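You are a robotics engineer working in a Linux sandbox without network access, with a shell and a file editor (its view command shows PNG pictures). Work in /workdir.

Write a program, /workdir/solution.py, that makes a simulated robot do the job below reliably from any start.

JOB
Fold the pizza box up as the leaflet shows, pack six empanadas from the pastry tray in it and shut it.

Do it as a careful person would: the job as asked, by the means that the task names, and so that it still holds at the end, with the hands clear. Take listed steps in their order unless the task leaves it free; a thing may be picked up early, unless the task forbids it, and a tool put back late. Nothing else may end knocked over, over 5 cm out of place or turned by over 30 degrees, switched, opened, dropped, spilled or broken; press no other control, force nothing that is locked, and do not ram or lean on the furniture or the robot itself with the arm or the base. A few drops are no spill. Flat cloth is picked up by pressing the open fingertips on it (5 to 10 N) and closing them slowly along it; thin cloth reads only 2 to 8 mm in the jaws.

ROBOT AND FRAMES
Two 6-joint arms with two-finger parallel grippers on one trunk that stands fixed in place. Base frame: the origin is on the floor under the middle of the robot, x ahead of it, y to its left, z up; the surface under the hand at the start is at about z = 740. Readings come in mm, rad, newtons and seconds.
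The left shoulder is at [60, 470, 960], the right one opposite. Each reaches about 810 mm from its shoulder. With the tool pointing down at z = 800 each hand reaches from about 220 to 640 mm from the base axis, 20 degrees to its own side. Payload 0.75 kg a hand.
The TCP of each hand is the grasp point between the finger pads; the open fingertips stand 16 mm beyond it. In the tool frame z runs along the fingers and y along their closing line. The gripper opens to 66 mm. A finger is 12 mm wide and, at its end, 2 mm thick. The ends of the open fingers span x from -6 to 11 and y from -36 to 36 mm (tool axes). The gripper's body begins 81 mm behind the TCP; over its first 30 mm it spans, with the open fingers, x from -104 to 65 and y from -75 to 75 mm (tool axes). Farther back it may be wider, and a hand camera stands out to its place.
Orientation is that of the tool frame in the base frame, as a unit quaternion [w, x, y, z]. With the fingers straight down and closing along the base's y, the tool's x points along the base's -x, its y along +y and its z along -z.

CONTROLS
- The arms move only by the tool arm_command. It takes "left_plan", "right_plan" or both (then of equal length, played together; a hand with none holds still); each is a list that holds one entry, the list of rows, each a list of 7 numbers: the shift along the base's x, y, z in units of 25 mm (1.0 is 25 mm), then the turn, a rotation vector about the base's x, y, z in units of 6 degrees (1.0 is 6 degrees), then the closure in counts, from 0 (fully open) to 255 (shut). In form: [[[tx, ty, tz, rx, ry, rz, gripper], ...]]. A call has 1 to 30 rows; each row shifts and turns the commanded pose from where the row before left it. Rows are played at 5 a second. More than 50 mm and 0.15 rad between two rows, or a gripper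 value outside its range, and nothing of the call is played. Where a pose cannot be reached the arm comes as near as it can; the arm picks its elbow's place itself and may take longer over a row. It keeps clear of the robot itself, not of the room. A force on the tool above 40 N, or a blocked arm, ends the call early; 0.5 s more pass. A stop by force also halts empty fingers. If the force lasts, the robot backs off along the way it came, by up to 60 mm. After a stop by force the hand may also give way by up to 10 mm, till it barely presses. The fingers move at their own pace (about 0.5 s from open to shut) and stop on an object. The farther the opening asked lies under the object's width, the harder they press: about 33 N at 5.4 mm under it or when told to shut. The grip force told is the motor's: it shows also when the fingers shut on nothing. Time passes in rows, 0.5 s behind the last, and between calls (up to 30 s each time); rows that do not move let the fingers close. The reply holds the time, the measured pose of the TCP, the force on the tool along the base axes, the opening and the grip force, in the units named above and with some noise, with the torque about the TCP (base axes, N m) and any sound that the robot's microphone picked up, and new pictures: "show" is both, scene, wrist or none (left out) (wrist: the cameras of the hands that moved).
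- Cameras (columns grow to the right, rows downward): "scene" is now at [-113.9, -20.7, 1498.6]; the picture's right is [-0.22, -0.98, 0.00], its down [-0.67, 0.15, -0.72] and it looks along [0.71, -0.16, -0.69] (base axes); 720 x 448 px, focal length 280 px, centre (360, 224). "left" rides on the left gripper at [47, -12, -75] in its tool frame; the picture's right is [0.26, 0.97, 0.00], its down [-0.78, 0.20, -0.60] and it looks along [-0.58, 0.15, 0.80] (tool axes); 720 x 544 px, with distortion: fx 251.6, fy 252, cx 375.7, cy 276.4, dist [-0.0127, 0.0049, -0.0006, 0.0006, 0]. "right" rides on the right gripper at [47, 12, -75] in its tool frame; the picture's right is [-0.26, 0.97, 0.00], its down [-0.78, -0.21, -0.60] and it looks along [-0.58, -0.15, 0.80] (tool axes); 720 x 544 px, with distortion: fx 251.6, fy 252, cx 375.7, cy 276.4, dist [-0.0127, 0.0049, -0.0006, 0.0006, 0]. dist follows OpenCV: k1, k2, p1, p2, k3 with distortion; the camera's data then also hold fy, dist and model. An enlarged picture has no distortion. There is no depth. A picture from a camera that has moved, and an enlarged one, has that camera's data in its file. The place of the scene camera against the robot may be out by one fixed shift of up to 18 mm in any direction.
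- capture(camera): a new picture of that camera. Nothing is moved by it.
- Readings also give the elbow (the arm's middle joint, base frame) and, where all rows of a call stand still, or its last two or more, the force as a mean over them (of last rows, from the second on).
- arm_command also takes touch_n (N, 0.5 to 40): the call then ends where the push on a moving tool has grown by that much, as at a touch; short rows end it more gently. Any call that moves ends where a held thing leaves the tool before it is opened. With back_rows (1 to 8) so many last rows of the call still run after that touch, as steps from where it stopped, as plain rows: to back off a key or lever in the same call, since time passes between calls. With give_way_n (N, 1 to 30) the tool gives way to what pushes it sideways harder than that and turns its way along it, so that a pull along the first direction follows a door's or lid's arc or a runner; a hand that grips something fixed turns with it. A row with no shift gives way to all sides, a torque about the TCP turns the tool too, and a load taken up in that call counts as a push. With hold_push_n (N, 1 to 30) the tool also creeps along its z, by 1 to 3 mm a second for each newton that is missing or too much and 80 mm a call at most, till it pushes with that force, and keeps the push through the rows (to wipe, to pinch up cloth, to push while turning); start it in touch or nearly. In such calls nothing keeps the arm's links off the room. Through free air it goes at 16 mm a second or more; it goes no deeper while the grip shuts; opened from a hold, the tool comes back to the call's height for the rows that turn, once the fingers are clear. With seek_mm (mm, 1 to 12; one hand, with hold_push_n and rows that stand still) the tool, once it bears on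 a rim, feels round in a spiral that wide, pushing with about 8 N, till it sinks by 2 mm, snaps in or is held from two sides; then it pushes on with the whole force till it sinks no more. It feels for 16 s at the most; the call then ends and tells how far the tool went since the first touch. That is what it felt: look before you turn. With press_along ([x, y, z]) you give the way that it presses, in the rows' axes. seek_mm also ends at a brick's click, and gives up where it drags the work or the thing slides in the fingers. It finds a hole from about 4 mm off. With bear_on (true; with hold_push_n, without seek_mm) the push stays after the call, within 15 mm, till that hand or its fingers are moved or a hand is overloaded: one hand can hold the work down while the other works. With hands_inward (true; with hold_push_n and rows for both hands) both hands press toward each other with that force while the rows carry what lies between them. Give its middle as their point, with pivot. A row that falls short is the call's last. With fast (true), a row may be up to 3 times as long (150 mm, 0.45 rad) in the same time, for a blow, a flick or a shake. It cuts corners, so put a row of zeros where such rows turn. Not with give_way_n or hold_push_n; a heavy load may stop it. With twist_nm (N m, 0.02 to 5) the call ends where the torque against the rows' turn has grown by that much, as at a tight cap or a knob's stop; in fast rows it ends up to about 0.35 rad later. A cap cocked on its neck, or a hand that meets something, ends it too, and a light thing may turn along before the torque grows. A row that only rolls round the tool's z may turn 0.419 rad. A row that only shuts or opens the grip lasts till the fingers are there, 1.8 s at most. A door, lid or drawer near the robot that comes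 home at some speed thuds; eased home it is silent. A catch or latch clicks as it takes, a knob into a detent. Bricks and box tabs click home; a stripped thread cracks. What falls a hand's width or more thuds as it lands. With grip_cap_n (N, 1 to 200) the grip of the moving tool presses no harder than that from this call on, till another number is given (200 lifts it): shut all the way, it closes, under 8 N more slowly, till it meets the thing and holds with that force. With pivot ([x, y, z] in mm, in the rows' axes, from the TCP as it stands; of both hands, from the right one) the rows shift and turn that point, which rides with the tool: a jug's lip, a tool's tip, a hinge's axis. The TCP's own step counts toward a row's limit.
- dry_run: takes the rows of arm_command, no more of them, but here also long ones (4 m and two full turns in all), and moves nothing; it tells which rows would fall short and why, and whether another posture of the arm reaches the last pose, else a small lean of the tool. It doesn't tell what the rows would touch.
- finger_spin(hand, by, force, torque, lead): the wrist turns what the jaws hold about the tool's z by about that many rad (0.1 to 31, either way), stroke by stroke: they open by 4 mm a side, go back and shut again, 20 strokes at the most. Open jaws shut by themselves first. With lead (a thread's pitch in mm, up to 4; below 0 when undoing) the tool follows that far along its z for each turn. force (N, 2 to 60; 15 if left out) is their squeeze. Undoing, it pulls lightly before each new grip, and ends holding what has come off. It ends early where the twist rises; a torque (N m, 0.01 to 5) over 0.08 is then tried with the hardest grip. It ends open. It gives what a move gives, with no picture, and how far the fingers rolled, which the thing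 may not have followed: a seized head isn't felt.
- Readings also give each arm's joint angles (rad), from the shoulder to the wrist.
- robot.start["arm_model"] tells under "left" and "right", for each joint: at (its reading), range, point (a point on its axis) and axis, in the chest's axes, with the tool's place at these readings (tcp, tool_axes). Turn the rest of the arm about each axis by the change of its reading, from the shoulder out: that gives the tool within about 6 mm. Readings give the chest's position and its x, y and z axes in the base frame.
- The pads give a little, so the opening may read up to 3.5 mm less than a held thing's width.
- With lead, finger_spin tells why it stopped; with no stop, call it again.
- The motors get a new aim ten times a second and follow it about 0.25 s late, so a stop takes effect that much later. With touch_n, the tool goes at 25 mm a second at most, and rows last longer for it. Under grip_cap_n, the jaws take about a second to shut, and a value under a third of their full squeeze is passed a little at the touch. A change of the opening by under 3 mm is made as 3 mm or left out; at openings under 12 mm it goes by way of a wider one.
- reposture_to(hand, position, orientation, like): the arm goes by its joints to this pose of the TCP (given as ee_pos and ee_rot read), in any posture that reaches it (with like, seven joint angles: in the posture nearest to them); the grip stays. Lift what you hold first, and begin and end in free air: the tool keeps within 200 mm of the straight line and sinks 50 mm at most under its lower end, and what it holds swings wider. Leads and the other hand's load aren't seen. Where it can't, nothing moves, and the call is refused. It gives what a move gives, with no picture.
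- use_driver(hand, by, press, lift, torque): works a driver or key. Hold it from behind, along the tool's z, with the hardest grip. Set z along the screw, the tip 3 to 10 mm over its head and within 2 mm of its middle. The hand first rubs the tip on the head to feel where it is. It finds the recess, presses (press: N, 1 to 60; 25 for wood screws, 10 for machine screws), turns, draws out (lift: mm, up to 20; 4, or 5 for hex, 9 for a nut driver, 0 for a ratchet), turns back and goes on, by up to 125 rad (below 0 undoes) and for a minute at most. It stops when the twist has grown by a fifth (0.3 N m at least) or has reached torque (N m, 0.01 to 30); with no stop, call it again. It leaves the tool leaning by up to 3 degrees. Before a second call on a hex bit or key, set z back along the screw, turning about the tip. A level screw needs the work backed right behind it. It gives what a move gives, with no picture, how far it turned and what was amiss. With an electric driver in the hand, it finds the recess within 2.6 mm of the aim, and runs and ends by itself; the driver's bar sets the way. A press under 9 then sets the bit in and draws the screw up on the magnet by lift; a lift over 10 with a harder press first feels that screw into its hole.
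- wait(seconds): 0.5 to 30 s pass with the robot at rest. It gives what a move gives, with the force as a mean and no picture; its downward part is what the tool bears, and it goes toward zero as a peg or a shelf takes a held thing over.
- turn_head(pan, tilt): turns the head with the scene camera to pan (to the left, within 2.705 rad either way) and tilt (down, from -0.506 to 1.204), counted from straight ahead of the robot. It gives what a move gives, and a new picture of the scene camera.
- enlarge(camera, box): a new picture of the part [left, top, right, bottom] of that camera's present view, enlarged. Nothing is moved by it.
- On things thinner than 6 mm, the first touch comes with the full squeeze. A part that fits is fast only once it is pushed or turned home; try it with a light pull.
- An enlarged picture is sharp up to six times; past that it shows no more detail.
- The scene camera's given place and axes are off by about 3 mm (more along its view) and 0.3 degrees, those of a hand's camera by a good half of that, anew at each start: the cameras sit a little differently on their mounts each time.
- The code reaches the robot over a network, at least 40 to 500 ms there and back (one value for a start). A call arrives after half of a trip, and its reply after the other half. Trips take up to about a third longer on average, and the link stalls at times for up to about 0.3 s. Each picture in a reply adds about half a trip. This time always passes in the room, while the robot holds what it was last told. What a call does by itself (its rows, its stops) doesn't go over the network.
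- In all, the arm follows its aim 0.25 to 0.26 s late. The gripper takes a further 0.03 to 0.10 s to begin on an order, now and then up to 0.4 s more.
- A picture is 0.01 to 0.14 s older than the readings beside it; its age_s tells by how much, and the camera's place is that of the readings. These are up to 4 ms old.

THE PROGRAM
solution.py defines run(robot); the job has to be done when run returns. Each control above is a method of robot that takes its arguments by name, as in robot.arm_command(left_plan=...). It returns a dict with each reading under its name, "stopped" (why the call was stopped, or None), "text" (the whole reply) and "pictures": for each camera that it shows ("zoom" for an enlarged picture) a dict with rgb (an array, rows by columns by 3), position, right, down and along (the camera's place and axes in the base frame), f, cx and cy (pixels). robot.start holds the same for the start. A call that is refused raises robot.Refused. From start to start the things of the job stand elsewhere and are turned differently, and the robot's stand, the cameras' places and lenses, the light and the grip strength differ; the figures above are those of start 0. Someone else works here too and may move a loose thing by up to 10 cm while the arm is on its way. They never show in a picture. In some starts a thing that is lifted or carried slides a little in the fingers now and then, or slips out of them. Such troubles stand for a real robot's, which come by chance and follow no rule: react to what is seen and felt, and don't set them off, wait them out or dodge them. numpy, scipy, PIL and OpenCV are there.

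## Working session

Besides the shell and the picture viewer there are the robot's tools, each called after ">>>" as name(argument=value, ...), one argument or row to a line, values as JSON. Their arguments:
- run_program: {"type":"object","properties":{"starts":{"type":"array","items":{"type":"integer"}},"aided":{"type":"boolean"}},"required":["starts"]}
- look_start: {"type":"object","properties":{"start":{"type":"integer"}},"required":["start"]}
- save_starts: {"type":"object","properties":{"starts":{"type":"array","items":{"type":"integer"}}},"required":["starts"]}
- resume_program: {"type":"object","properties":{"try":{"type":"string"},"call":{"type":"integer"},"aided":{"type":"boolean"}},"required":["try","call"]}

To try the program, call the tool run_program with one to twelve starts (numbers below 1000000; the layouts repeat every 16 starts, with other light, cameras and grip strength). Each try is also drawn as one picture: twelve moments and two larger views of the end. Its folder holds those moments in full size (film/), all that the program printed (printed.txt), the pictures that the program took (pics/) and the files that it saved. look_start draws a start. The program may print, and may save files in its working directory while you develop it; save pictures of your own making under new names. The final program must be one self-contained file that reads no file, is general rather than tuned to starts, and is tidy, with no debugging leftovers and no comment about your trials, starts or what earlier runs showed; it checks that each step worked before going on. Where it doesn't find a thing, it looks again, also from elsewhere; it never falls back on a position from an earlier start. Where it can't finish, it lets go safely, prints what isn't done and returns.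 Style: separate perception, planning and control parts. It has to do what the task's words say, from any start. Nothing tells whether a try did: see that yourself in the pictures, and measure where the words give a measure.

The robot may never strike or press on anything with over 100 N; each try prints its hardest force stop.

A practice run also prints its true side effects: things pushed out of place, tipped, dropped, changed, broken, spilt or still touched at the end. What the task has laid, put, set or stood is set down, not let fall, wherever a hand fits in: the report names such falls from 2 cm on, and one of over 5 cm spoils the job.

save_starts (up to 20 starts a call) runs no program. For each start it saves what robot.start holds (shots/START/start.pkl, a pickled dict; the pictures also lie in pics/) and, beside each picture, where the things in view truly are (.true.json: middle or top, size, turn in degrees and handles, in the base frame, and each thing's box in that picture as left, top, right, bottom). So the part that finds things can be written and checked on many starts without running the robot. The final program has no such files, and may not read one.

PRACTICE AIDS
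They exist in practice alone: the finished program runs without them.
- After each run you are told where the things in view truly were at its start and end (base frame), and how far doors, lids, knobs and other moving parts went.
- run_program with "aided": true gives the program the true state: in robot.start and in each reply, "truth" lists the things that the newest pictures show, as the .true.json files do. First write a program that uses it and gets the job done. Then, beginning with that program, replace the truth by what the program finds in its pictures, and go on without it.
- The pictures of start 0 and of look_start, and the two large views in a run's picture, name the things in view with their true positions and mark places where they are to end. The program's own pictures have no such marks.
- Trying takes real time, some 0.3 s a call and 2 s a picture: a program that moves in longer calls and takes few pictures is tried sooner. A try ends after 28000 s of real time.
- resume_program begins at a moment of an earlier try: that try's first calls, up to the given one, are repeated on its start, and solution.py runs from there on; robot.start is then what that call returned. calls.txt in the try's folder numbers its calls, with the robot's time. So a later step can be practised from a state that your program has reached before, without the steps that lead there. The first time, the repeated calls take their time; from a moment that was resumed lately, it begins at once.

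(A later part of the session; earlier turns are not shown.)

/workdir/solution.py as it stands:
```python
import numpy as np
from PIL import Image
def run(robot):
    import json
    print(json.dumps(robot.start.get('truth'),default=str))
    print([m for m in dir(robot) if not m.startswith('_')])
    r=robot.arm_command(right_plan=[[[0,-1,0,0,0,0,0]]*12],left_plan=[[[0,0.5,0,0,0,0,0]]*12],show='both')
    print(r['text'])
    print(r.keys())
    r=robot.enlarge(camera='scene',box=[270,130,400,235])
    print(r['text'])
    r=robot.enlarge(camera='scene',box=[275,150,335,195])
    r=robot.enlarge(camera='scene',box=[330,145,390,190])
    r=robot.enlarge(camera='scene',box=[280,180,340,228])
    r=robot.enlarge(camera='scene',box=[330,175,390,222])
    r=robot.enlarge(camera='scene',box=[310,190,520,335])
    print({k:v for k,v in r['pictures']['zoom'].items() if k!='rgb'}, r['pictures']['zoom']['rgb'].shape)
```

```bash
cd /workdir; ls -R runs; cat runs/002_start0/calls.txt; python3 -c "
import json,pickle
for s in range(16):
    T={}
    for c in ['scene','left','right']:
        for t in json.load(open(f'shots/{s}/pics/000_{c}.true.json'))['things']:
            T.setdefault(t['name'],t)
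    st=pickle.load(open(f'shots/{s}/start.pkl','rb'))
    b=T['pizza box'];tr=T['pastry tray'];e=T['empanada']
    print(s,b['centre'],b['size'],b['yaw'],'|',tr['centre'],tr['size'],tr['yaw'],'|',e['size'],e['yaw'], T['pizza box inside']['size'], st['pictures']['scene']['position'], st['pictures']['scene']['f'], st['chest position'])
print(sorted(T))
"
```

```text
runs:
002_start0

runs/002_start0:
calls.txt
film
film.png
pics
printed.txt
solution.py

runs/002_start0/film:
00_0s.png
01_0s.png
02_0s.png
03_3s.png
04_3s.png
05_3s.png
06_3s.png
07_3s.png
08_3s.png
09_4s.png
10_4s.png
11_4s.png

runs/002_start0/pics:
000_left.json
000_left.png
000_right.json
000_right.png
000_scene.json
000_scene.png
001_left.json
001_left.png
001_right.json
001_right.png
001_scene.json
001_scene.png
002_zoom.json
002_zoom.png
003_zoom.json
003_zoom.png
004_zoom.json
004_zoom.png
005_zoom.json
005_zoom.png
006_zoom.json
006_zoom.png
007_zoom.json
007_zoom.png
1 3.0 s arm_command
2 3.3 s enlarge
3 3.5 s enlarge
4 3.7 s enlarge
5 3.9 s enlarge
6 4.1 s enlarge
7 4.3 s enlarge
0 [445.0, -273.0, 741.0] [253.0, 223.0, 3.0] -159.0 | [447.0, 163.0, 746.0] [235.0, 270.0, 12.0] -93.0 | [95.0, 47.0, 29.0] -95.0 [226.0, 186.0] [-113.9  -20.7 1498.6] 279.5 [0.1, -0.1, 960.1]
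1 [456.0, -303.0, 741.0] [253.0, 223.0, 3.0] -180.0 | [435.0, 113.0, 746.0] [235.0, 270.0, 12.0] 4.0 | [95.0, 47.0, 29.0] 6.0 [226.0, 186.0] [-127.4  -21.3 1480.9] 297.7 [0.1, 0.0, 960.0]
2 [302.0, -255.0, 741.0] [253.0, 223.0, 3.0] -176.0 | [391.0, 164.0, 746.0] [235.0, 270.0, 12.0] 79.0 | [95.0, 47.0, 29.0] 76.0 [226.0, 186.0] [-142.3  -14.6 1466.1] 364.1 [0.1, -0.1, 960.0]
3 [447.0, -328.0, 741.0] [253.0, 223.0, 3.0] -178.0 | [437.0, 115.0, 746.0] [235.0, 270.0, 12.0] -78.0 | [95.0, 47.0, 28.0] -75.0 [226.0, 186.0] [-117.8  -16.9 1491.4] 313.4 [-0.0, -0.1, 960.2]
4 [473.0, -325.0, 741.0] [253.0, 223.0, 3.0] -169.0 | [495.0, 110.0, 746.0] [235.0, 270.0, 12.0] -95.0 | [95.0, 47.0, 29.0] -93.0 [226.0, 186.0] [-137.1  -28.  1473.6] 322.9 [0.0, 0.2, 960.0]
5 [397.0, -354.0, 741.0] [253.0, 223.0, 3.0] 180.0 | [450.0, 42.0, 746.0] [235.0, 270.0, 12.0] -92.0 | [95.0, 47.0, 28.0] -89.0 [226.0, 186.0] [-131.8  -21.6 1476.4] 288.4 [-0.0, 0.0, 959.9]
6 [403.0, -372.0, 741.0] [253.0, 223.0, 3.0] -178.0 | [333.0, 46.0, 746.0] [235.0, 270.0, 12.0] -95.0 | [95.0, 47.0, 28.0] -92.0 [226.0, 186.0] [-123.6  -36.7 1492. ] 300.7 [-0.2, 0.0, 959.9]
7 [409.0, -211.0, 741.0] [253.0, 223.0, 3.0] 172.0 | [396.0, 198.0, 746.0] [235.0, 270.0, 12.0] -88.0 | [95.0, 47.0, 29.0] -90.0 [226.0, 186.0] [-120.2  -22.6 1490. ] 321.6 [-0.0, -0.0, 959.9]
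8 [361.0, -353.0, 741.0] [253.0, 223.0, 3.0] -178.0 | [389.0, 41.0, 746.0] [235.0, 270.0, 12.0] -87.0 | [95.0, 47.0, 29.0] -85.0 [226.0, 186.0] [-129.5  -43.6 1488.8] 269.5 [-0.1, 0.1, 959.9]
9 [373.0, -314.0, 741.0] [253.0, 223.0, 3.0] 172.0 | [328.0, 92.0, 746.0] [235.0, 270.0, 12.0] -93.0 | [95.0, 47.0, 29.0] -97.0 [226.0, 186.0] [-124.2  -36.6 1491. ] 279.3 [-0.0, 0.0, 959.9]
10 [466.0, -323.0, 741.0] [253.0, 223.0, 3.0] -163.0 | [405.0, 110.0, 746.0] [235.0, 270.0, 12.0] 174.0 | [95.0, 47.0, 29.0] 170.0 [226.0, 186.0] [-112.7   -3.5 1497. ] 295.7 [0.1, 0.1, 960.0]Traceback (most recent call last):
  File "<string>", line 9, in <module>
    b=T['pizza box'];tr=T['pastry tray'];e=T['empanada']
                        ~^^^^^^^^^^^^^^^
KeyError: 'pastry tray'
```

View /workdir/runs/002_start0/pics/002_zoom.png

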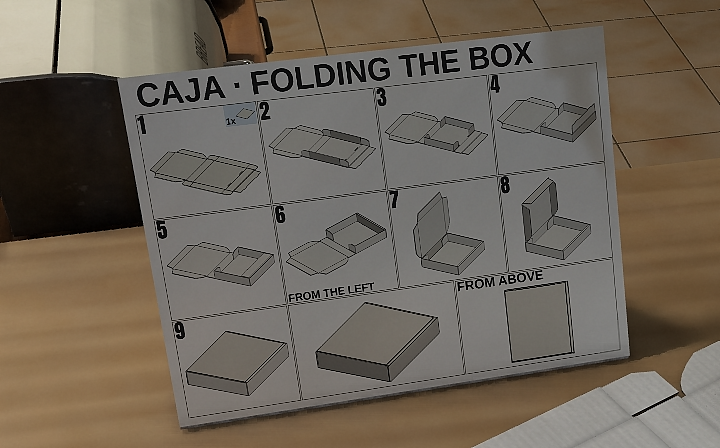

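View /workdir/runs/002_start0/film.png

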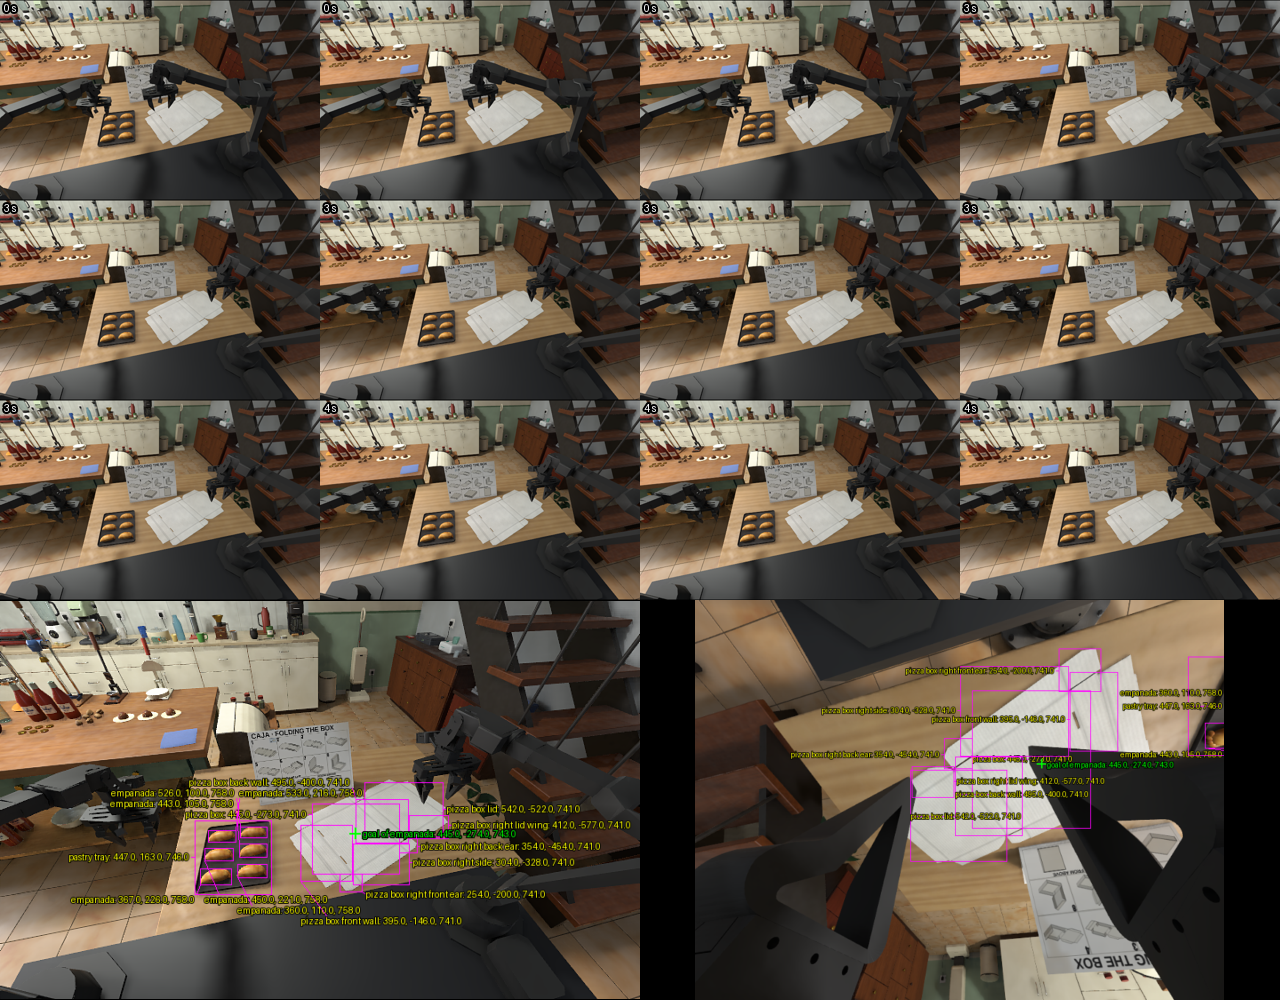

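```bash
cd /workdir; python3 -c "
import json,pickle
for s in range(11,16):
    T={}
    for c in ['scene','left','right']:
        for t in json.load(open(f'shots/{s}/pics/000_{c}.true.json'))['things']:
            T.setdefault(t['name'],t)
    st=pickle.load(open(f'shots/{s}/start.pkl','rb'))
    b=T['pizza box'];tr=T.get('pastry tray',b);e=T['empanada']
    print(s,b['centre'],b['size'],b['yaw'],'|',tr['centre'],tr['size'],tr['yaw'],'|',e['size'],e['yaw'], T['pizza box inside']['size'], st['pictures']['scene']['position'], st['pictures']['scene']['f'], st['chest position'])
for s in range(16):
    st=pickle.load(open(f'shots/{s}/start.pkl','rb'))
    print(s,st['left_ee_pos'],st['left_ee_rot'],st['right_ee_pos'],st['right_ee_rot'],st['head pan, tilt'],st['pictures']['left']['f'],st['pictures']['left']['rgb'].shape)
"; cat runs/002_start0/printed.txt | head -c 3000
```

```text
11 [484.0, -330.0, 741.0] [253.0, 223.0, 3.0] 177.0 | [484.0, -330.0, 741.0] [253.0, 223.0, 3.0] 177.0 | [95.0, 47.0, 29.0] -89.0 [226.0, 186.0] [-109.9    9.6 1502.5] 306.2 [0.1, 0.1, 960.0]
12 [320.0, -305.0, 741.0] [253.0, 223.0, 3.0] -171.0 | [321.0, 112.0, 746.0] [235.0, 270.0, 12.0] -90.0 | [95.0, 47.0, 29.0] -94.0 [226.0, 186.0] [-123.3    5.2 1482.6] 272.2 [-0.0, 0.2, 960.1]
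13 [311.0, -311.0, 741.0] [253.0, 223.0, 3.0] -176.0 | [338.0, 91.0, 746.0] [235.0, 270.0, 12.0] -87.0 | [95.0, 47.0, 29.0] -90.0 [226.0, 186.0] [-147.   -29.4 1466.5] 302.1 [0.0, -0.1, 960.1]
14 [383.0, -276.0, 741.0] [253.0, 223.0, 3.0] 173.0 | [326.0, 154.0, 746.0] [235.0, 270.0, 12.0] -101.0 | [95.0, 47.0, 29.0] -105.0 [226.0, 186.0] [-127.3    8.9 1478.4] 337.1 [0.3, -0.1, 959.9]
15 [368.0, -260.0, 741.0] [253.0, 223.0, 3.0] 168.0 | [354.0, 150.0, 746.0] [235.0, 270.0, 12.0] -97.0 | [95.0, 47.0, 29.0] -95.0 [226.0, 186.0] [-135.6   -2.4 1470.3] 273.5 [-0.0, -0.1, 960.0]
0 [365.1, 203.3, 980.8] [-0.005, 0.0, 1.0, 0.004] [272.8, -98.0, 1066.8] [-0.003, -0.001, 1.0, -0.006] [-0.218, 0.763] 251.6 (544, 720, 3)
1 [388.3, 154.7, 982.6] [-0.005, 0.001, 1.0, 0.005] [323.7, -143.6, 1009.0] [-0.003, 0.0, 1.0, -0.005] [-0.262, 0.96] 251.6 (544, 720, 3)
2 [367.8, 199.7, 1010.9] [-0.004, 0.0, 1.0, 0.005] [379.9, -173.5, 987.9] [-0.005, 0.0, 1.0, -0.004] [-0.223, 1.157] 251.6 (544, 720, 3)
3 [323.6, 145.6, 1050.5] [-0.004, 0.0, 1.0, 0.005] [310.1, -170.3, 1071.5] [-0.004, -0.001, 1.0, -0.005] [-0.187, 0.838] 251.6 (544, 720, 3)
4 [344.0, 84.7, 1009.6] [-0.003, 0.0, 1.0, 0.006] [377.6, -179.7, 998.6] [-0.004, -0.001, 1.0, -0.004] [-0.38, 1.052] 251.6 (544, 720, 3)
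5 [279.9, 77.9, 1049.4] [-0.003, -0.001, 1.0, 0.007] [357.6, -217.4, 978.7] [-0.003, -0.001, 1.0, -0.004] [-0.279, 1.016] 251.6 (544, 720, 3)
6 [353.5, 19.2, 981.8] [-0.004, 0.001, 1.0, 0.006] [400.9, -353.5, 1020.5] [-0.004, 0.0, 1.0, -0.001] [-0.414, 0.833] 251.6 (544, 720, 3)
7 [444.6, 326.6, 1028.1] [-0.005, 0.0, 1.0, 0.003] [348.5, -59.3, 1001.5] [-0.004, -0.001, 1.0, -0.006] [-0.255, 0.855] 251.6 (544, 720, 3)
8 [398.6, 127.0, 969.9] [-0.005, 0.001, 1.0, 0.006] [441.6, -287.4, 997.5] [-0.006, -0.001, 1.0, -0.001] [-0.513, 0.867] 251.6 (544, 720, 3)
9 [335.9, 110.6, 987.9] [-0.003, 0.001, 1.0, 0.004] [397.4, -238.4, 1023.1] [-0.005, -0.001, 1.0, -0.004] [-0.417, 0.843] 251.6 (544, 720, 3)
10 [324.0, 143.5, 1042.4] [-0.004, -0.001, 1.0, 0.004] [351.5, -226.8, 1021.1] [-0.003, -0.001, 1.0, -0.003] [-0.037, 0.778] 251.6 (544, 720, 3)
11 [421.7, 763.2, 974.2] [-0.013, 0.0, 1.0, -0.009] [377.8, -179.0, 998.4] [-0.004, -0.001, 1.0, -0.004] [0.098, 0.721] 251.6 (544, 720, 3)
12 [340.3, 97.5, 1002.5] [-0.003, 0.0, 1.0, 0.006] [263.8, -121.0, 1074.3] [-0.003, -0.001, 1.0, -0.006] [0.063, 0.939] 251.6 (544, 720, 3)
13 [346.0, 75.0, 983.3] [-0.004, 0.0, 1.0, 0.007] [373.5, -187.4, 1011.1] [-0.005, -0.001, 1.0, -0.004] [-0.454, 1.152] 251.6 (544, 720, 3)
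14 [331.3, 126.2, 997.8] [-0.003, 0.0, 1.0, 0.005] [326.1, -138.2, 1021.5] [-0.004, 0.0, 1.0, -0.006] [0.112, 0.99] 251.6 (544, 720, 3)
15 [310.2, 171.9, 1062.5] [-0.004, 0.0, 1.0, 0.005] [334.9, -114.3, 982.5] [-0.004, 0.0, 1.0, -0.005] [-0.033, 1.098] 251.6 (544, 720, 3)
[{"name": "pizza box", "centre": [445.0, -273.0, 741.0], "size": [253.0, 223.0, 3.0], "yaw": -159.0, "tilt": 0, "foot_top_z": [740.0, 743.0]}, {"name": "empanada", "centre": [450.0, 221.0, 758.0], "size": [95.0, 47.0, 29.0], "yaw": -95.0, "tilt": 0, "foot_top_z": [744.0, 773.0]}, {"name": "pizza box inside", "top": [445.0, -274.0, 743.0], "size": [226.0, 186.0], "yaw": -159.0}, {"name": "empanada", "centre": [360.0, 110.0, 758.0], "size": [95.0, 47.0, 29.0], "yaw": -96.0, "tilt": 0, "foot_top_z": [744.0, 773.0]}, {"name": "empanada", "centre": [443.0, 105.0, 758.0], "size": [95.0, 47.0, 28.0], "yaw": -90.0, "tilt": 0, "foot_top_z": [744.0, 772.0]}, {"name": "empanada", "centre": [367.0, 226.0, 758.0], "size": [95.0, 47.0, 29.0], "yaw": -89.0, "tilt": 0, "foot_top_z": [744.0, 773.0]}, {"name": "empanada", "centre": [526.0, 100.0, 758.0], "size": [95.0, 47.0, 29.0], "yaw": -97.0, "tilt": 0, "foot_top_z": [744.0, 773.0]}, {"name": "empanada", "centre": [533.0, 216.0, 758.0], "size": [95.0, 47.0, 29.0], "yaw": -91.0, "tilt": 0, "foot_top_z": [744.0, 773.0]}, {"name": "pastry tray", "centre": [447.0, 163.0, 746.0], "size": [235.0, 270.0, 12.0], "yaw": -93.0, "tilt": 0, "foot_top_z": [740.0, 752.0]}, {"name": "pizza box right front ear", "centre": [254.0, -200.0, 741.0], "handles": [[250.0, -177.0, 741.0]], "moves": "turns", "axis": [0.93, 0.37, 0.0], "pivot": [264.0, -228.0, 741.0], "now": 0.0, "shut_open": [90.0, 0.0]}, {"name": "pizza box inner wall", "centre": [375.0, -95.0, 741.0], "handles": [[369.0, -80.0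, 741.0]], "moves": "turns", "axis": [0.93, 0.37, 0.0], "pivot": [384.0, -117.0, 741.0], "now": 0.0, "shut_open": [90.0, 0.0]}, {"name": "pizza box wall top", "centre": [385.0, -120.0, 741.0], "moves": "turns", "axis": [0.93, 0.37, 0.0], "pivot": [386.0, -123.0, 741.0], "now": -0.0, "shut_open": [90.0, 0.0]}, {"name": "pizza box front wall", "centre": [395.0, -146.0, 741.0], "moves": "turns", "axis": [0.93, 0.37, 0.0], "pivot": [404.0, -169.0, 741.0], "now": -0.0, "shut_open": [90.0, 0.0]}, {"name": "pizza box right side", "centre": [304.0, -328.0, 741.0], "moves": "turns", "axis": [-0.37, 0.93, 0.0], "pivot": [327.0, -319.0, 741.0], "now": 0.0, "shut_open": [90.0, 0.0]}, {"name": "pizza box left front ear", "centre": [535.0, -90.0, 741.0], "handles": [[518.0, -72.0, 741.0]], "moves": "turns", "axis": [0.93, 0.37, 0.0], "pivot": [547.0, -117.0, 741.0], "now": 0.0, "shut_open": [90.0, 0.0]}]
['Refused', 'start']
time_s: 3.0
left_ee_pos: [366.1, 350.4, 978.9]
left_ee_rot: [-0.013, 0.001, 1.0, 0.004]
left_force: [5.1, -2.2, 0.3]
left_ft_torque: [0.01, 0.06, 0.01]
left_finger_gap: 65.9
left_finger_force: 0.0
left_joint angles: [0.37, -0.044, 0.0, 1.897, 0.002, 1.316, 0.368]
left_elbow: [103.2, 453.0, 1262.0]
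right_ee_pos: [275.3, -396.0, 1070.9]
right_ee_rot: [-0.004, -0.001, 1.0, -0.002]
right_force: [4.2, 1.8, 1.9]
right_ft_torque: [0.08, -0.15, -0.02]
right_finger_gap: 65.9
right_finger_force: 0.1
right_joint angles: [0.332, -0.428, 0.0, 1.955, 0
```

```bash
cd /workdir; python3 -c "
from PIL import Image
W=Image.new('RGB',(1440,896))
for i in range(4):
    W.paste(Image.open(f'runs/002_start0/pics/00{3+i}_zoom.png'),((i%2)*720,(i//2)*448))
W.save('v/leaf.png')
"
```

```text
(no output)
```

View /workdir/v/leaf.png

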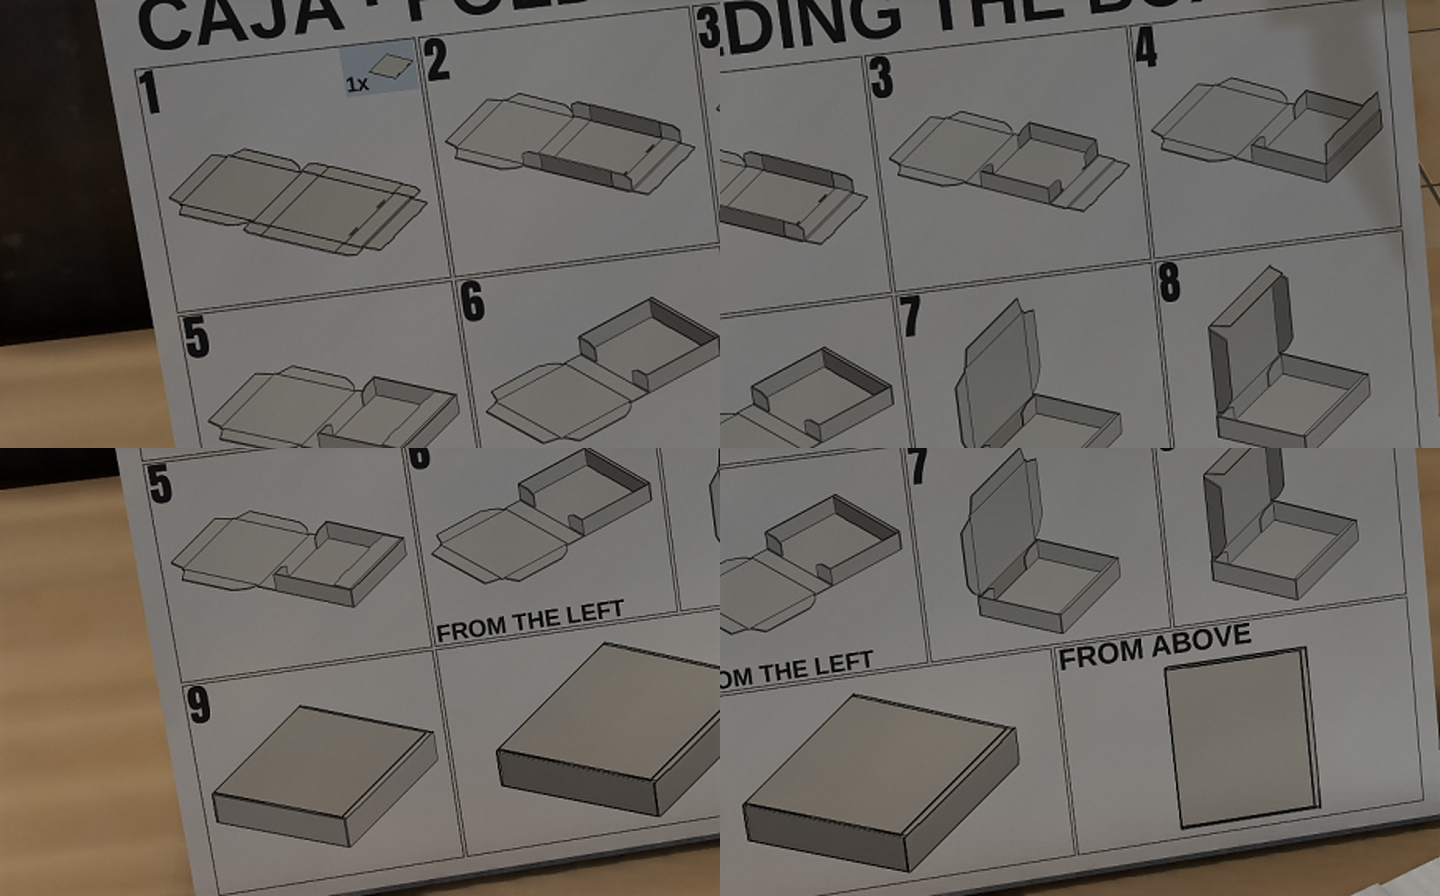

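View /workdir/runs/002_start0/pics/007_zoom.png

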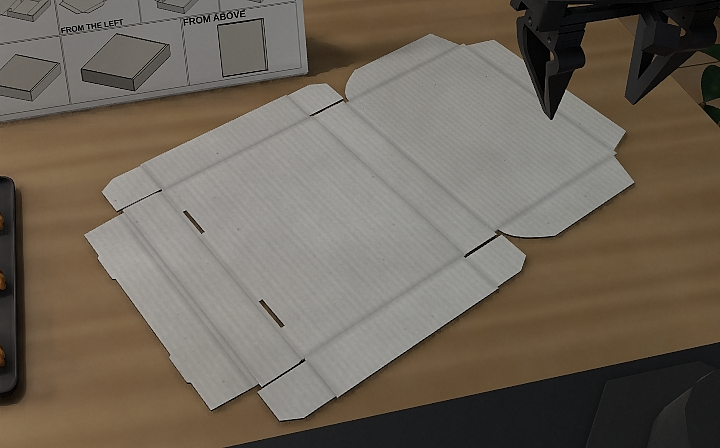

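```bash
cd /workdir; pip list 2>/dev/null | head -40; mkdir -p dev; cat > dev/util.py <<'E'
import json, numpy as np, cv2
from PIL import Image
def load(p):
    p=p[:-4] if p.endswith('.png') else p
    c=json.load(open(p+'.json'))
    for k in ('position','right','down','along'): c[k]=np.array(c[k],float)
    c['rgb']=np.array(Image.open(p+'.png').convert('RGB'))
    return c
def proj(c,P):
    P=np.asarray(P,float)
    d=P-c['position']
    x=d@c['right']/(d@c['along']); y=d@c['down']/(d@c['along'])
    if 'dist' in c:
        k1,k2,p1,p2,k3=c['dist']; r2=x*x+y*y
        s=1+k1*r2+k2*r2**2+k3*r2**3
        x,y=x*s+2*p1*x*y+p2*(r2+2*x*x), y*s+p1*(r2+2*y*y)+2*p2*x*y
    return np.stack([c['f']*x+c['cx'],c.get('fy',c['f'])*y+c['cy']],-1)
def rect(c,org,yaw,xr,yr,z=743,s=2.0):
    """top view; columns: box -Y, rows: box -X"""
    Y=np.arange(yr[1],yr[0],-1/s); X=np.arange(xr[1],xr[0],-1/s)
    YY,XX=np.meshgrid(Y,X)
    a=np.radians(yaw)
    P=np.stack([org[0]+XX*np.cos(a)-YY*np.sin(a),org[1]+XX*np.sin(a)+YY*np.cos(a),np.full_like(XX,z)],-1)
    uv=proj(c,P).astype(np.float32)
    return cv2.remap(c['rgb'],uv[...,0],uv[...,1],cv2.INTER_CUBIC)
E
cat > dev/r1.py <<'E'
from util import *
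c=load('runs/002_start0/pics/007_zoom')
im=rect(c,(445,-273),21.5,(-200,200),(-460,240),s=2)
for y in range(-450,241,50):
    u=int((240-y)*2); cv2.line(im,(u,0),(u,10),(255,0,0)); cv2.putText(im,str(y),(u-15,22),0,0.4,(255,255,0))
for x in range(-200,201,50):
    u=int((200-x)*2); cv2.line(im,(0,u),(10,u),(255,0,0)); cv2.putText(im,str(x),(12,u+4),0,0.4,(255,255,0))
Image.fromarray(im).save('v/r.png')
E
PYTHONPATH=dev python3 dev/r1.py
```

```text
Traceback (most recent call last):
  File "/workdir/dev/r1.py", line 1, in <module>
    from util import *
  File "/workdir/dev/util.py", line 1, in <module>
    import json, numpy as np, cv2
ModuleNotFoundError: No module named 'cv2'
```

View /workdir/v/r.png

```text
The path /workdir/v/r.png does not exist. Please provide a valid path.
```

```bash
cd /workdir; echo $PYTHONPATH; python3 dev/r1.py; which gcc cc g++
```

```text
which: no cc in (/usr/local/sbin:/usr/local/bin:/usr/sbin:/usr/bin:/sbin:/bin)
which: no g++ in (/usr/local/sbin:/usr/local/bin:/usr/sbin:/usr/bin:/sbin:/bin)
```

View /workdir/v/r.png

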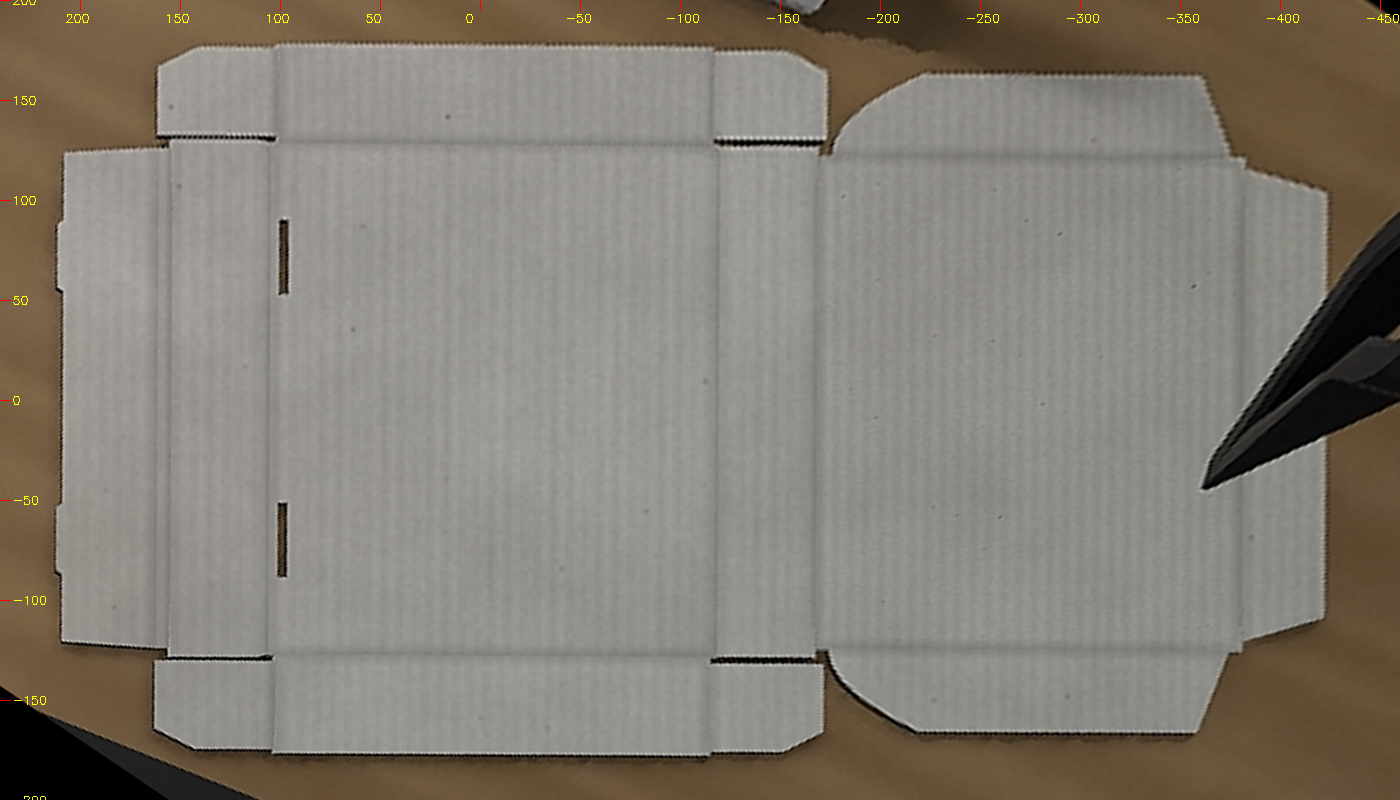

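```bash
cd /workdir; cat > dev/kin.py <<'E'
import pickle, numpy as np
from scipy.spatial.transform import Rotation as Rot
class Kin:
    def __init__(s, m, chest=(0,0,960)):
        idx=[0,1,3,4,5,6]
        s.idx=idx
        s.at=np.array(m['at'])[idx]; s.rng=np.array(m['range'])[idx]
        s.pt=np.array(m['point'])[idx]+chest; ax=np.array(m['axis'])[idx]; s.ax=ax/np.linalg.norm(ax,axis=1)[:,None]
        s.tcp=np.array(m['tcp'])+chest
        s.R=Rot.from_matrix(np.array(m['tool_axes']).T).as_matrix()
    def fk(s,q,jac=False):
        R=np.eye(3); t=np.zeros(3); P=[];A=[]
        for i in range(6):
            P.append(R@s.pt[i]+t); A.append(R@s.ax[i])
            Ri=Rot.from_rotvec(s.ax[i]*(q[i]-s.at[i])).as_matrix()
            t=R@(s.pt[i]-Ri@s.pt[i])+t; R=R@Ri
        p=R@s.tcp+t
        if jac:
            P=np.array(P);A=np.array(A)
            return p,R@s.R,np.vstack([np.cross(A,p-P).T,A.T]),P
        return p,R@s.R
if __name__=='__main__':
    np.set_printoptions(precision=3,suppress=True)
    for n in (0,5,11):
        st=pickle.load(open(f'shots/{n}/start.pkl','rb'))
        for h in ('left','right'):
            k=Kin(st['arm_model'][h])
            p,R,J,P=k.fk(np.zeros(6),True)
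            print(n,h,p,'\n',R.T.ravel(),'\n',P.ravel(),'\n',J[3:].T.ravel())
E
python3 dev/kin.py
```

```text
0 left [ 119.537  470.028 1759.697] 
 [ 1.    -0.001  0.001  0.001  1.    -0.    -0.001  0.     1.   ] 
 [  60.     470.     912.      60.     470.     960.     119.585  469.993
 1260.019  119.594  470.053 1460.017  119.606  470.05  1559.979  119.62
  470.044 1664.689] 
 [ 0.  0. -1.  0.  1.  0.  0.  1.  0. -0. -0. -1. -0.  1. -0. -0. -0. -1.]
0 right [ 119.359 -469.961 1759.699] 
 [ 1.     0.001  0.001 -0.001  1.     0.    -0.001 -0.     1.   ] 
 [  60.    -470.     911.9     60.    -470.     960.     119.536 -470.005
 1259.978  119.474 -470.038 1460.     119.489 -470.011 1559.981  119.466
 -469.966 1664.691] 
 [ 0.  0.  1.  0.  1.  0.  0.  1. -0. -0.  0.  1.  0.  1.  0. -0. -0.  1.]
5 left [ 119.429  469.949 1759.731] 
 [ 1.    -0.001  0.001  0.001  1.     0.    -0.001 -0.     1.   ] 
 [  60.     470.     912.      60.     470.     960.     119.5    470.027
 1260.008  119.563  470.039 1460.049  119.488  470.026 1560.01   119.479
  470.032 1664.822] 
 [ 0.  0. -1. -0.  1.  0. -0.  1.  0.  0.  0. -1. -0.  1.  0. -0.  0. -1.]
5 right [ 119.548 -469.914 1759.692] 
 [ 1.     0.001  0.001 -0.001  1.    -0.    -0.001  0.     1.   ] 
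 [  60.    -470.     911.9     60.    -470.     960.     119.612 -470.002
 1259.998  119.652 -470.014 1459.994  119.624 -470.02  1559.98   119.71
 -469.991 1664.687] 
 [ 0.  0.  1. -0.  1.  0. -0.  1. -0. -0.  0.  1. -0.  1. -0. -0.  0.  1.]
11 left [ 119.439  469.931 1759.718] 
 [ 1.    -0.001  0.001  0.001  1.     0.    -0.001 -0.     1.   ] 
 [  60.     470.     912.      60.     470.     960.     119.536  470.012
 1260.048  119.577  470.004 1460.056  119.553  470.032 1560.016  119.466
  469.994 1664.768] 
 [ 0.  0. -1.  0.  1.  0.  0.  1. -0.  0.  0. -1.  0.  1.  0.  0.  0. -1.]
11 right [ 119.549 -470.008 1759.714] 
 [ 1.     0.001  0.001 -0.001  1.     0.    -0.001 -0.     1.   ] 
 [  60.    -470.     911.9     60.    -470.     960.     119.571 -470.014
 1259.982  119.61  -470.035 1459.973  119.576 -470.009 1559.997  119.618
 -469.999 1664.706] 
 [ 0.  0.  1. -0.  1.  0. -0.  1. -0.  0. -0.  1. -0.  1.  0.  0. -0.  1.]
```

```bash
cd /workdir; cat > dev/base.py <<'E'
import numpy as np, cv2, pickle
from scipy.spatial.transform import Rotation as Rot
np.set_printoptions(precision=2,suppress=True,linewidth=200)
def rx(a): c,s=np.cos(a),np.sin(a); return np.array([[1,0,0],[0,c,-s],[0,s,c]])
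def ry(a): c,s=np.cos(a),np.sin(a); return np.array([[c,0,s],[0,1,0],[-s,0,c]])
def rz(a): c,s=np.cos(a),np.sin(a); return np.array([[c,-s,0],[s,c,0],[0,0,1]])
def rv(R): return Rot.from_matrix(R).as_rotvec()
def mat(v): return Rot.from_rotvec(v).as_matrix()
def quat(q): return Rot.from_quat([q[1],q[2],q[3],q[0]]).as_matrix()
rad=np.radians; deg=np.degrees
DOWN=np.diag([-1.,1,-1])
SIGN={'left':-1,'right':1}
def shoulder(h): return np.array([60.,-470.*SIGN[h],960.])
QMIN=np.array([-3.054,-1.815,0.035,-3.054,-1.832,-3.054]); QMAX=np.array([3.054,1.2217,3.106,3.054,2.199,3.054])
def fk(h,q,jac=False):
    s=SIGN[h]; p=shoulder(h); P=[p,p]; R=rz(s*q[0]); A=[np.array([0,0,s*1.]),R[:,1]]
    R=R@ry(q[1]); p=p+R@[59.55,0,300]; P.append(p); A.append(R[:,1])
    R=R@ry(q[2]); p=p+R@[0,0,300]; P.append(p); A.append(s*R[:,2])
    R=R@rz(s*q[3]); P.append(p); A.append(R[:,1])
    R=R@ry(q[4]); p=p+R@[0,0,199.7]; P.append(p); A.append(s*R[:,2])
    R=R@rz(s*q[5])
    if jac:
        P=np.array(P);A=np.array(A)
        return p,R,np.vstack([np.cross(A,p-P).T,A.T]),P
    return p,R
def ik(h,p,R,flip=False):
    s=SIGN[h]; w=np.asarray(p)-199.7*R[:,2]-shoulder(h)
    psi=np.arctan2(w[1],w[0]); r=np.hypot(w[0],w[1]); d=np.linalg.norm(w)
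    L1=np.hypot(59.55,300); off=np.arctan2(59.55,300)
    c=(d*d-L1*L1-300**2)/(2*L1*300)
    if abs(c)>1: return None
    e=np.arccos(c); a=np.arctan2(r,w[2])-np.arctan2(300*np.sin(e),L1+300*np.cos(e))
    q2=a-off; q3=e+off
    W=(rz(psi)@ry(q2+q3)).T@R
    b=np.arccos(np.clip(W[2,2],-1,1)); a1=np.arctan2(W[1,2],W[0,2]); a3=np.arctan2(W[2,1],-W[2,0])
    if flip: b=-b; a1-=np.pi*np.sign(a1); a3-=np.pi*np.sign(a3)
    return np.array([s*psi,q2,q3,s*a1,b,s*a3])
def qof(r,h): return np.array(r[h+'_joint angles'])[[0,1,3,4,5,6]]
def pose(r,h): return np.array(r[h+'_ee_pos'],float),quat(r[h+'_ee_rot'])
def rows_between(p0,R0,p1,R1,g,step=30,turn=0.12,n=None):
    d=np.asarray(p1)-p0; w=rv(R1@R0.T)
    n=n or max(1,int(np.ceil(max(np.linalg.norm(d)/step,np.linalg.norm(w)/turn))))
    return [[*map(float,d/n/25),*map(float,deg(w)/n/6),float(g)]]*n
E
cat > dev/e1.py <<'E'
def run(robot):
    log=[]; r=robot.start
    def call(**k):
        nonlocal r
        r=robot.arm_command(**k); log.append((k,{a:b for a,b in r.items() if a!='pictures'},{a:{x:y for x,y in b.items() if x!='rgb'} for a,b in r['pictures'].items()})); return r
    h='right'
    # persistence test
    for i in range(4):
        call(right_plan=[[[0,0,0,0,0,0,0]]*2]); print('hold',r['time_s'],r['right_ee_pos'],r['right_ee_rot'],r['left_ee_pos'])
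    for i in range(6):
        call(right_plan=[[[0.04,0,0,0,0,0,0]]]); print('x+1',r['time_s'],r['right_ee_pos'],r['right_ee_rot'])
    for i in range(6):
        call(right_plan=[[[-0.04,0,0,0,0,0,0]]]); print('x-1',r['time_s'],r['right_ee_pos'],r['right_ee_rot'])
    for i in range(6):
        call(right_plan=[[[0,0,-0.04,0,0,0,0]]]); print('z-1',r['time_s'],r['right_ee_pos'],r['right_ee_rot'])
    for i in range(6):
        call(right_plan=[[[0,0,0.04,0,0,0,0]]]); print('z+1',r['time_s'],r['right_ee_pos'],r['right_ee_rot'])
    cp,cR=pose(robot.start,h)
    poses=[((300,-250,900),0,0,0),((300,-250,850),20,0,0),((400,-350,900),20,0,0),((500,-300,880),-60,0,0),((500,-250,880),-120,0,0),((540,-250,860),-160,0,0),
      ((450,-450,880),-90,0,0),((400,-450,880),0,0,0),((400,-500,880),90,0,0),((450,-400,850),110,0,0),((400,-300,850),20,30,0),((400,-300,850),20,-30,0),((400,-300,850),20,0,30),((400,-300,850),20,0,-30),((300,-250,900),0,0,0),((300,-150,820),0,0,0)]
    for p,yaw,a,b in poses:
        R=rz(rad(yaw))@rx(rad(a))@ry(rad(b))@DOWN; p=np.array(p,float)
        call(right_plan=[rows_between(cp,cR,p,R,0)+[[0]*7]*2],show='wrist'); cp,cR=p,R
        mp,mR=pose(r,h); q=qof(r,h); fp,fR=fk(h,q)
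        print(p,yaw,a,b,'err',mp-p,deg(rv(mR@R.T)),'dq',deg(q-ik(h,p,R)),'fk',fp-mp,'F',r['right_force'],r['stopped'])
    pickle.dump(log,open('log.pkl','wb'))
E
cat dev/base.py dev/e1.py > solution.py; python3 -c "
exec(open('dev/base.py').read())
st=pickle.load(open('shots/0/start.pkl','rb'))
for h in SIGN:
    q=qof(st,h);p,R=fk(h,q);print(p,st[h+'_ee_pos'],ik(h,p,R)-q, fk(h,ik(h,p,R,True))[1]-R)
"
```

```text
[365.5  203.67 981.3 ] [365.1, 203.3, 980.8] [ 0.  0. -0. -0.  0. -0.] [[ 0.  0.  0.]
 [ 0.  0.  0.]
 [-0.  0. -0.]]
[ 272.8   -98.16 1067.24] [272.8, -98.0, 1066.8] [ 0. -0.  0.  0. -0.  0.] [[ 0.  0.  0.]
 [ 0. -0.  0.]
 [ 0.  0.  0.]]
```

>>> run_program(
  starts=[0],
  aided=true,
)

```text
start 0: the program ran to its end; ended at 68 s after 44 calls; force stops 0; side effects: none; picture: runs/003_start0/film.png
truly, at the start (base frame, mm): pizza box middle [445.0, -273.0, 741.0], turned -159.0 degrees; empanada middle [450.0, 221.0, 758.0], turned -95.0 degrees; pizza box inside top [445.0, -274.0, 743.0], turned -159.0 degrees; empanada middle [360.0, 110.0, 758.0], turned -96.0 degrees; empanada middle [443.0, 105.0, 758.0], turned -90.0 degrees; empanada middle [367.0, 226.0, 758.0], turned -89.0 degrees; empanada middle [526.0, 100.0, 758.0], turned -97.0 degrees; empanada middle [533.0, 216.0, 758.0], turned -91.0 degrees; pastry tray middle [447.0, 163.0, 746.0], turned -93.0 degrees; pizza box right front ear middle [254.0, -200.0, 741.0], turned to 0.0 degrees (shut 90.0, open 0.0); pizza box inner wall middle [375.0, -95.0, 741.0], turned to 0.0 degrees (shut 90.0, open 0.0); pizza box wall top middle [385.0, -120.0, 741.0], turned to -0.0 degrees (shut 90.0, open 0.0); pizza box front wall middle [395.0, -146.0, 741.0], turned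 to -0.0 degrees (shut 90.0, open 0.0); pizza box right side middle [304.0, -328.0, 741.0], turned to 0.0 degrees (shut 90.0, open 0.0); pizza box left front ear middle [535.0, -90.0, 741.0], turned to 0.0 degrees (shut 90.0, open 0.0)
truly, at the end (base frame, mm): pizza box middle [445.0, -273.0, 741.0], turned -159.0 degrees; empanada middle [450.0, 221.0, 758.0], turned -95.0 degrees; empanada middle [360.0, 110.0, 758.0], turned -96.0 degrees; empanada middle [443.0, 105.0, 758.0], turned -90.0 degrees; empanada middle [367.0, 226.0, 758.0], turned -89.0 degrees; empanada middle [526.0, 100.0, 758.0], turned -97.0 degrees; empanada middle [533.0, 216.0, 758.0], turned -91.0 degrees; pizza box right front ear middle [254.0, -200.0, 741.0], turned to 0.0 degrees (shut 90.0, open 0.0); pizza box wall top middle [385.0, -120.0, 741.0], turned to -0.0 degrees (shut 90.0, open 0.0); pizza box front wall middle [395.0, -146.0, 741.0], turned to -0.0 degrees (shut 90.0, open 0.0); pizza box inner wall middle [375.0, -95.0, 741.0], turned to 0.0 degrees (shut 90.0, open 0.0); pizza box right side middle [304.0, -328.0, 741.0], turned to 0.0 degrees (shut 90.0, open 0.0); pastry tray middle [447.0, 163.0, 746.0], turned -93.0 degrees; pizza box left front ear middle [535.0, -90.0, 741.0], turned to 0.0 degrees (shut 90.0, open 0.0); pizza box right back ear middle [354.0, -454.0, 741.0], turned to 0.0 degrees (shut 90.0, open 0.0); pizza box left side middle [586.0, -218.0, 741.0], turned to 0.0 degrees (shut 90.0, open 0.0)
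truly, parts that move: pizza box right front ear turns from 90 (shut) to 0 (open) degrees: 0 at the start, 0 to 0 on the way, 0 at the end; pizza box inner wall turns from 90 (shut) to 0 (open) degrees: 0 at the start, 0 to 0 on the way, 0 at the end; pizza box wall top turns from 90 (shut) to 0 (open) degrees: -0 at the start, -0 to -0 on the way, -0 at the end; pizza box front wall turns from 90 (shut) to 0 (open) degrees: -0 at the start, -0 to -0 on the way, -0 at the end; pizza box right side turns from 90 (shut) to 0 (open) degrees: 0 at the start, 0 to 0 on the way, 0 at the end; pizza box left front ear turns from 90 (shut) to 0 (open) degrees: 0 at the start, 0 to 0 on the way, 0 at the end; pizza box right back ear turns from 90 (shut) to 0 (open) degrees: 0 at the start, 0 to 0 on the way, 0 at the end; pizza box back wall turns from 90 (shut) to 0 (open) degrees: -0 at the start, -0 to -0 on the way, -0 at the end
.29  0.83  0.  ] fk [-0.41 -0.21  0.21] F [3.3, 4.2, -0.7] None
[ 300. -250.  850.] 20 0 0 err [-0.7 -1.   8.3] [ 1.19 -0.14 -0.08] dq [-0.51 -1.76  0.33  1.09  0.54 -1.2 ] fk [0.07 0.36 0.38] F [1.4, 0.5, 2.9] None
[ 400. -350.  900.] 20 0 0 err [-3.7 -3.1  6.3] [ 0.96  0.52 -0.08] dq [-0.82 -1.21  0.27  1.2   1.25 -1.45] fk [-0.33  0.19  0.1 ] F [-4.3, -0.4, -0.1] None
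[ 500. -300.  880.] -60 0 0 err [-3.7 -3.   2.3] [-0.13 -0.45 -0.  ] dq [-0.1  -1.17  1.54 -0.17 -0.69 -0.05] fk [ 0.    0.13 -0.15] F [-0.8, -1.1, 0.9] None
[ 500. -250.  880.] -120 0 0 err [-3.4 -2.9  2.2] [-1.34  0.02  0.26] dq [ 0.31 -0.52  0.52 -1.2   0.71  0.46] fk [ 0.01 -0.3  -0.27] F [-5.4, -3.1, -1.1] None
[ 540. -250.  860.] -160 0 0 err [-13.6  -2.4   7.3] [-1.56  0.89 10.85] dq [  0.87  -2.35   2.85  -1.09   0.79 350.3 ] fk [-0.12  0.74  0.07] F [-6.2, -3.2, 0.3] None
[ 450. -450.  880.] -90 0 0 err [-12.6  -2.    0.9] [-0.41  1.38 10.3 ] dq [  0.04  -1.43   1.83  -0.52   0.88 -10.03] fk [0.2  0.1  0.61] F [5.0, 1.4, -0.2] None
[ 400. -450.  880.] 0 0 0 err [-12.6  -1.3   3.7] [1.03 1.38 9.87] dq [ -0.79  -1.74   1.43   1.2    1.82 -11.39] fk [-0.52 -0.46  0.45] F [4.5, -0.5, -1.4] None
[ 400. -500.  880.] 90 0 0 err [-15.6   0.5   6.2] [0.57 2.19 9.82] dq [ -0.29  -1.92   1.2    0.17   2.98 -10.27] fk [ 0.05 -0.25  0.08] F [-0.2, -0.3, -1.4] None
[ 450. -400.  850.] 110 0 0 err [-15.7  -1.6  10.4] [-0.02  1.97  9.84] dq [ 0.14 -2.52  1.56  0.11  2.87 -9.78] fk [0.15 0.08 0.28] F [-4.3, -1.2, 0.2] None
[ 400. -300.  850.] 20 30 0 err [-14.4  -4.1   1.4] [ 2.28 -2.86  9.14] dq [ -0.51  -1.15   2.18   0.21   1.31 -10.87] fk [-0.13 -0.13 -0.45] F [5.8, 0.3, -0.6] None
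[ 400. -300.  850.] 20 -30 0 err [-14.4  -4.7  10. ] [-0.74  5.65  9.08] dq [  0.3   -3.47   2.95   1.58   0.07 -11.29] fk [-0.01  0.39 -0.16] F [-3.1, -2.6, 0.2] None
[ 400. -300.  850.] 20 0 30 err [-14.3  -3.9  10.1] [5.11 2.28 8.53] dq [  0.12  -3.04   3.6    0.73  -0.13 -10.18] fk [-0.1   0.79 -0.45] F [-5.4, -2.0, 0.0] None
[ 400. -300.  850.] 20 0 -30 err [-12.9  -4.3   2.6] [-4.67 -0.09  9.48] dq [ -0.19  -2.25   1.58   8.17   1.82 -18.58] fk [-0.23 -0.22 -0.  ] F [5.0, 2.6, -1.3] None
[ 300. -250.  900.] 0 0 0 err [-13.8  -6.8   3.6] [-0.11  0.69 10.67] dq [  0.58  -2.5    2.32   0.4    0.83 -10.31] fk [-0.08 -0.06  0.01] F [-1.2, -2.8, -2.9] None
[ 300. -150.  820.] 0 0 0 err [-13.7  -8.3  10. ] [ 0.23  0.46 10.21] dq [  0.56  -3.3    3.1    0.69   0.27 -10.16] fk [0.53 0.03 0.19] F [-1.9, -2.7, 1.6] None
```

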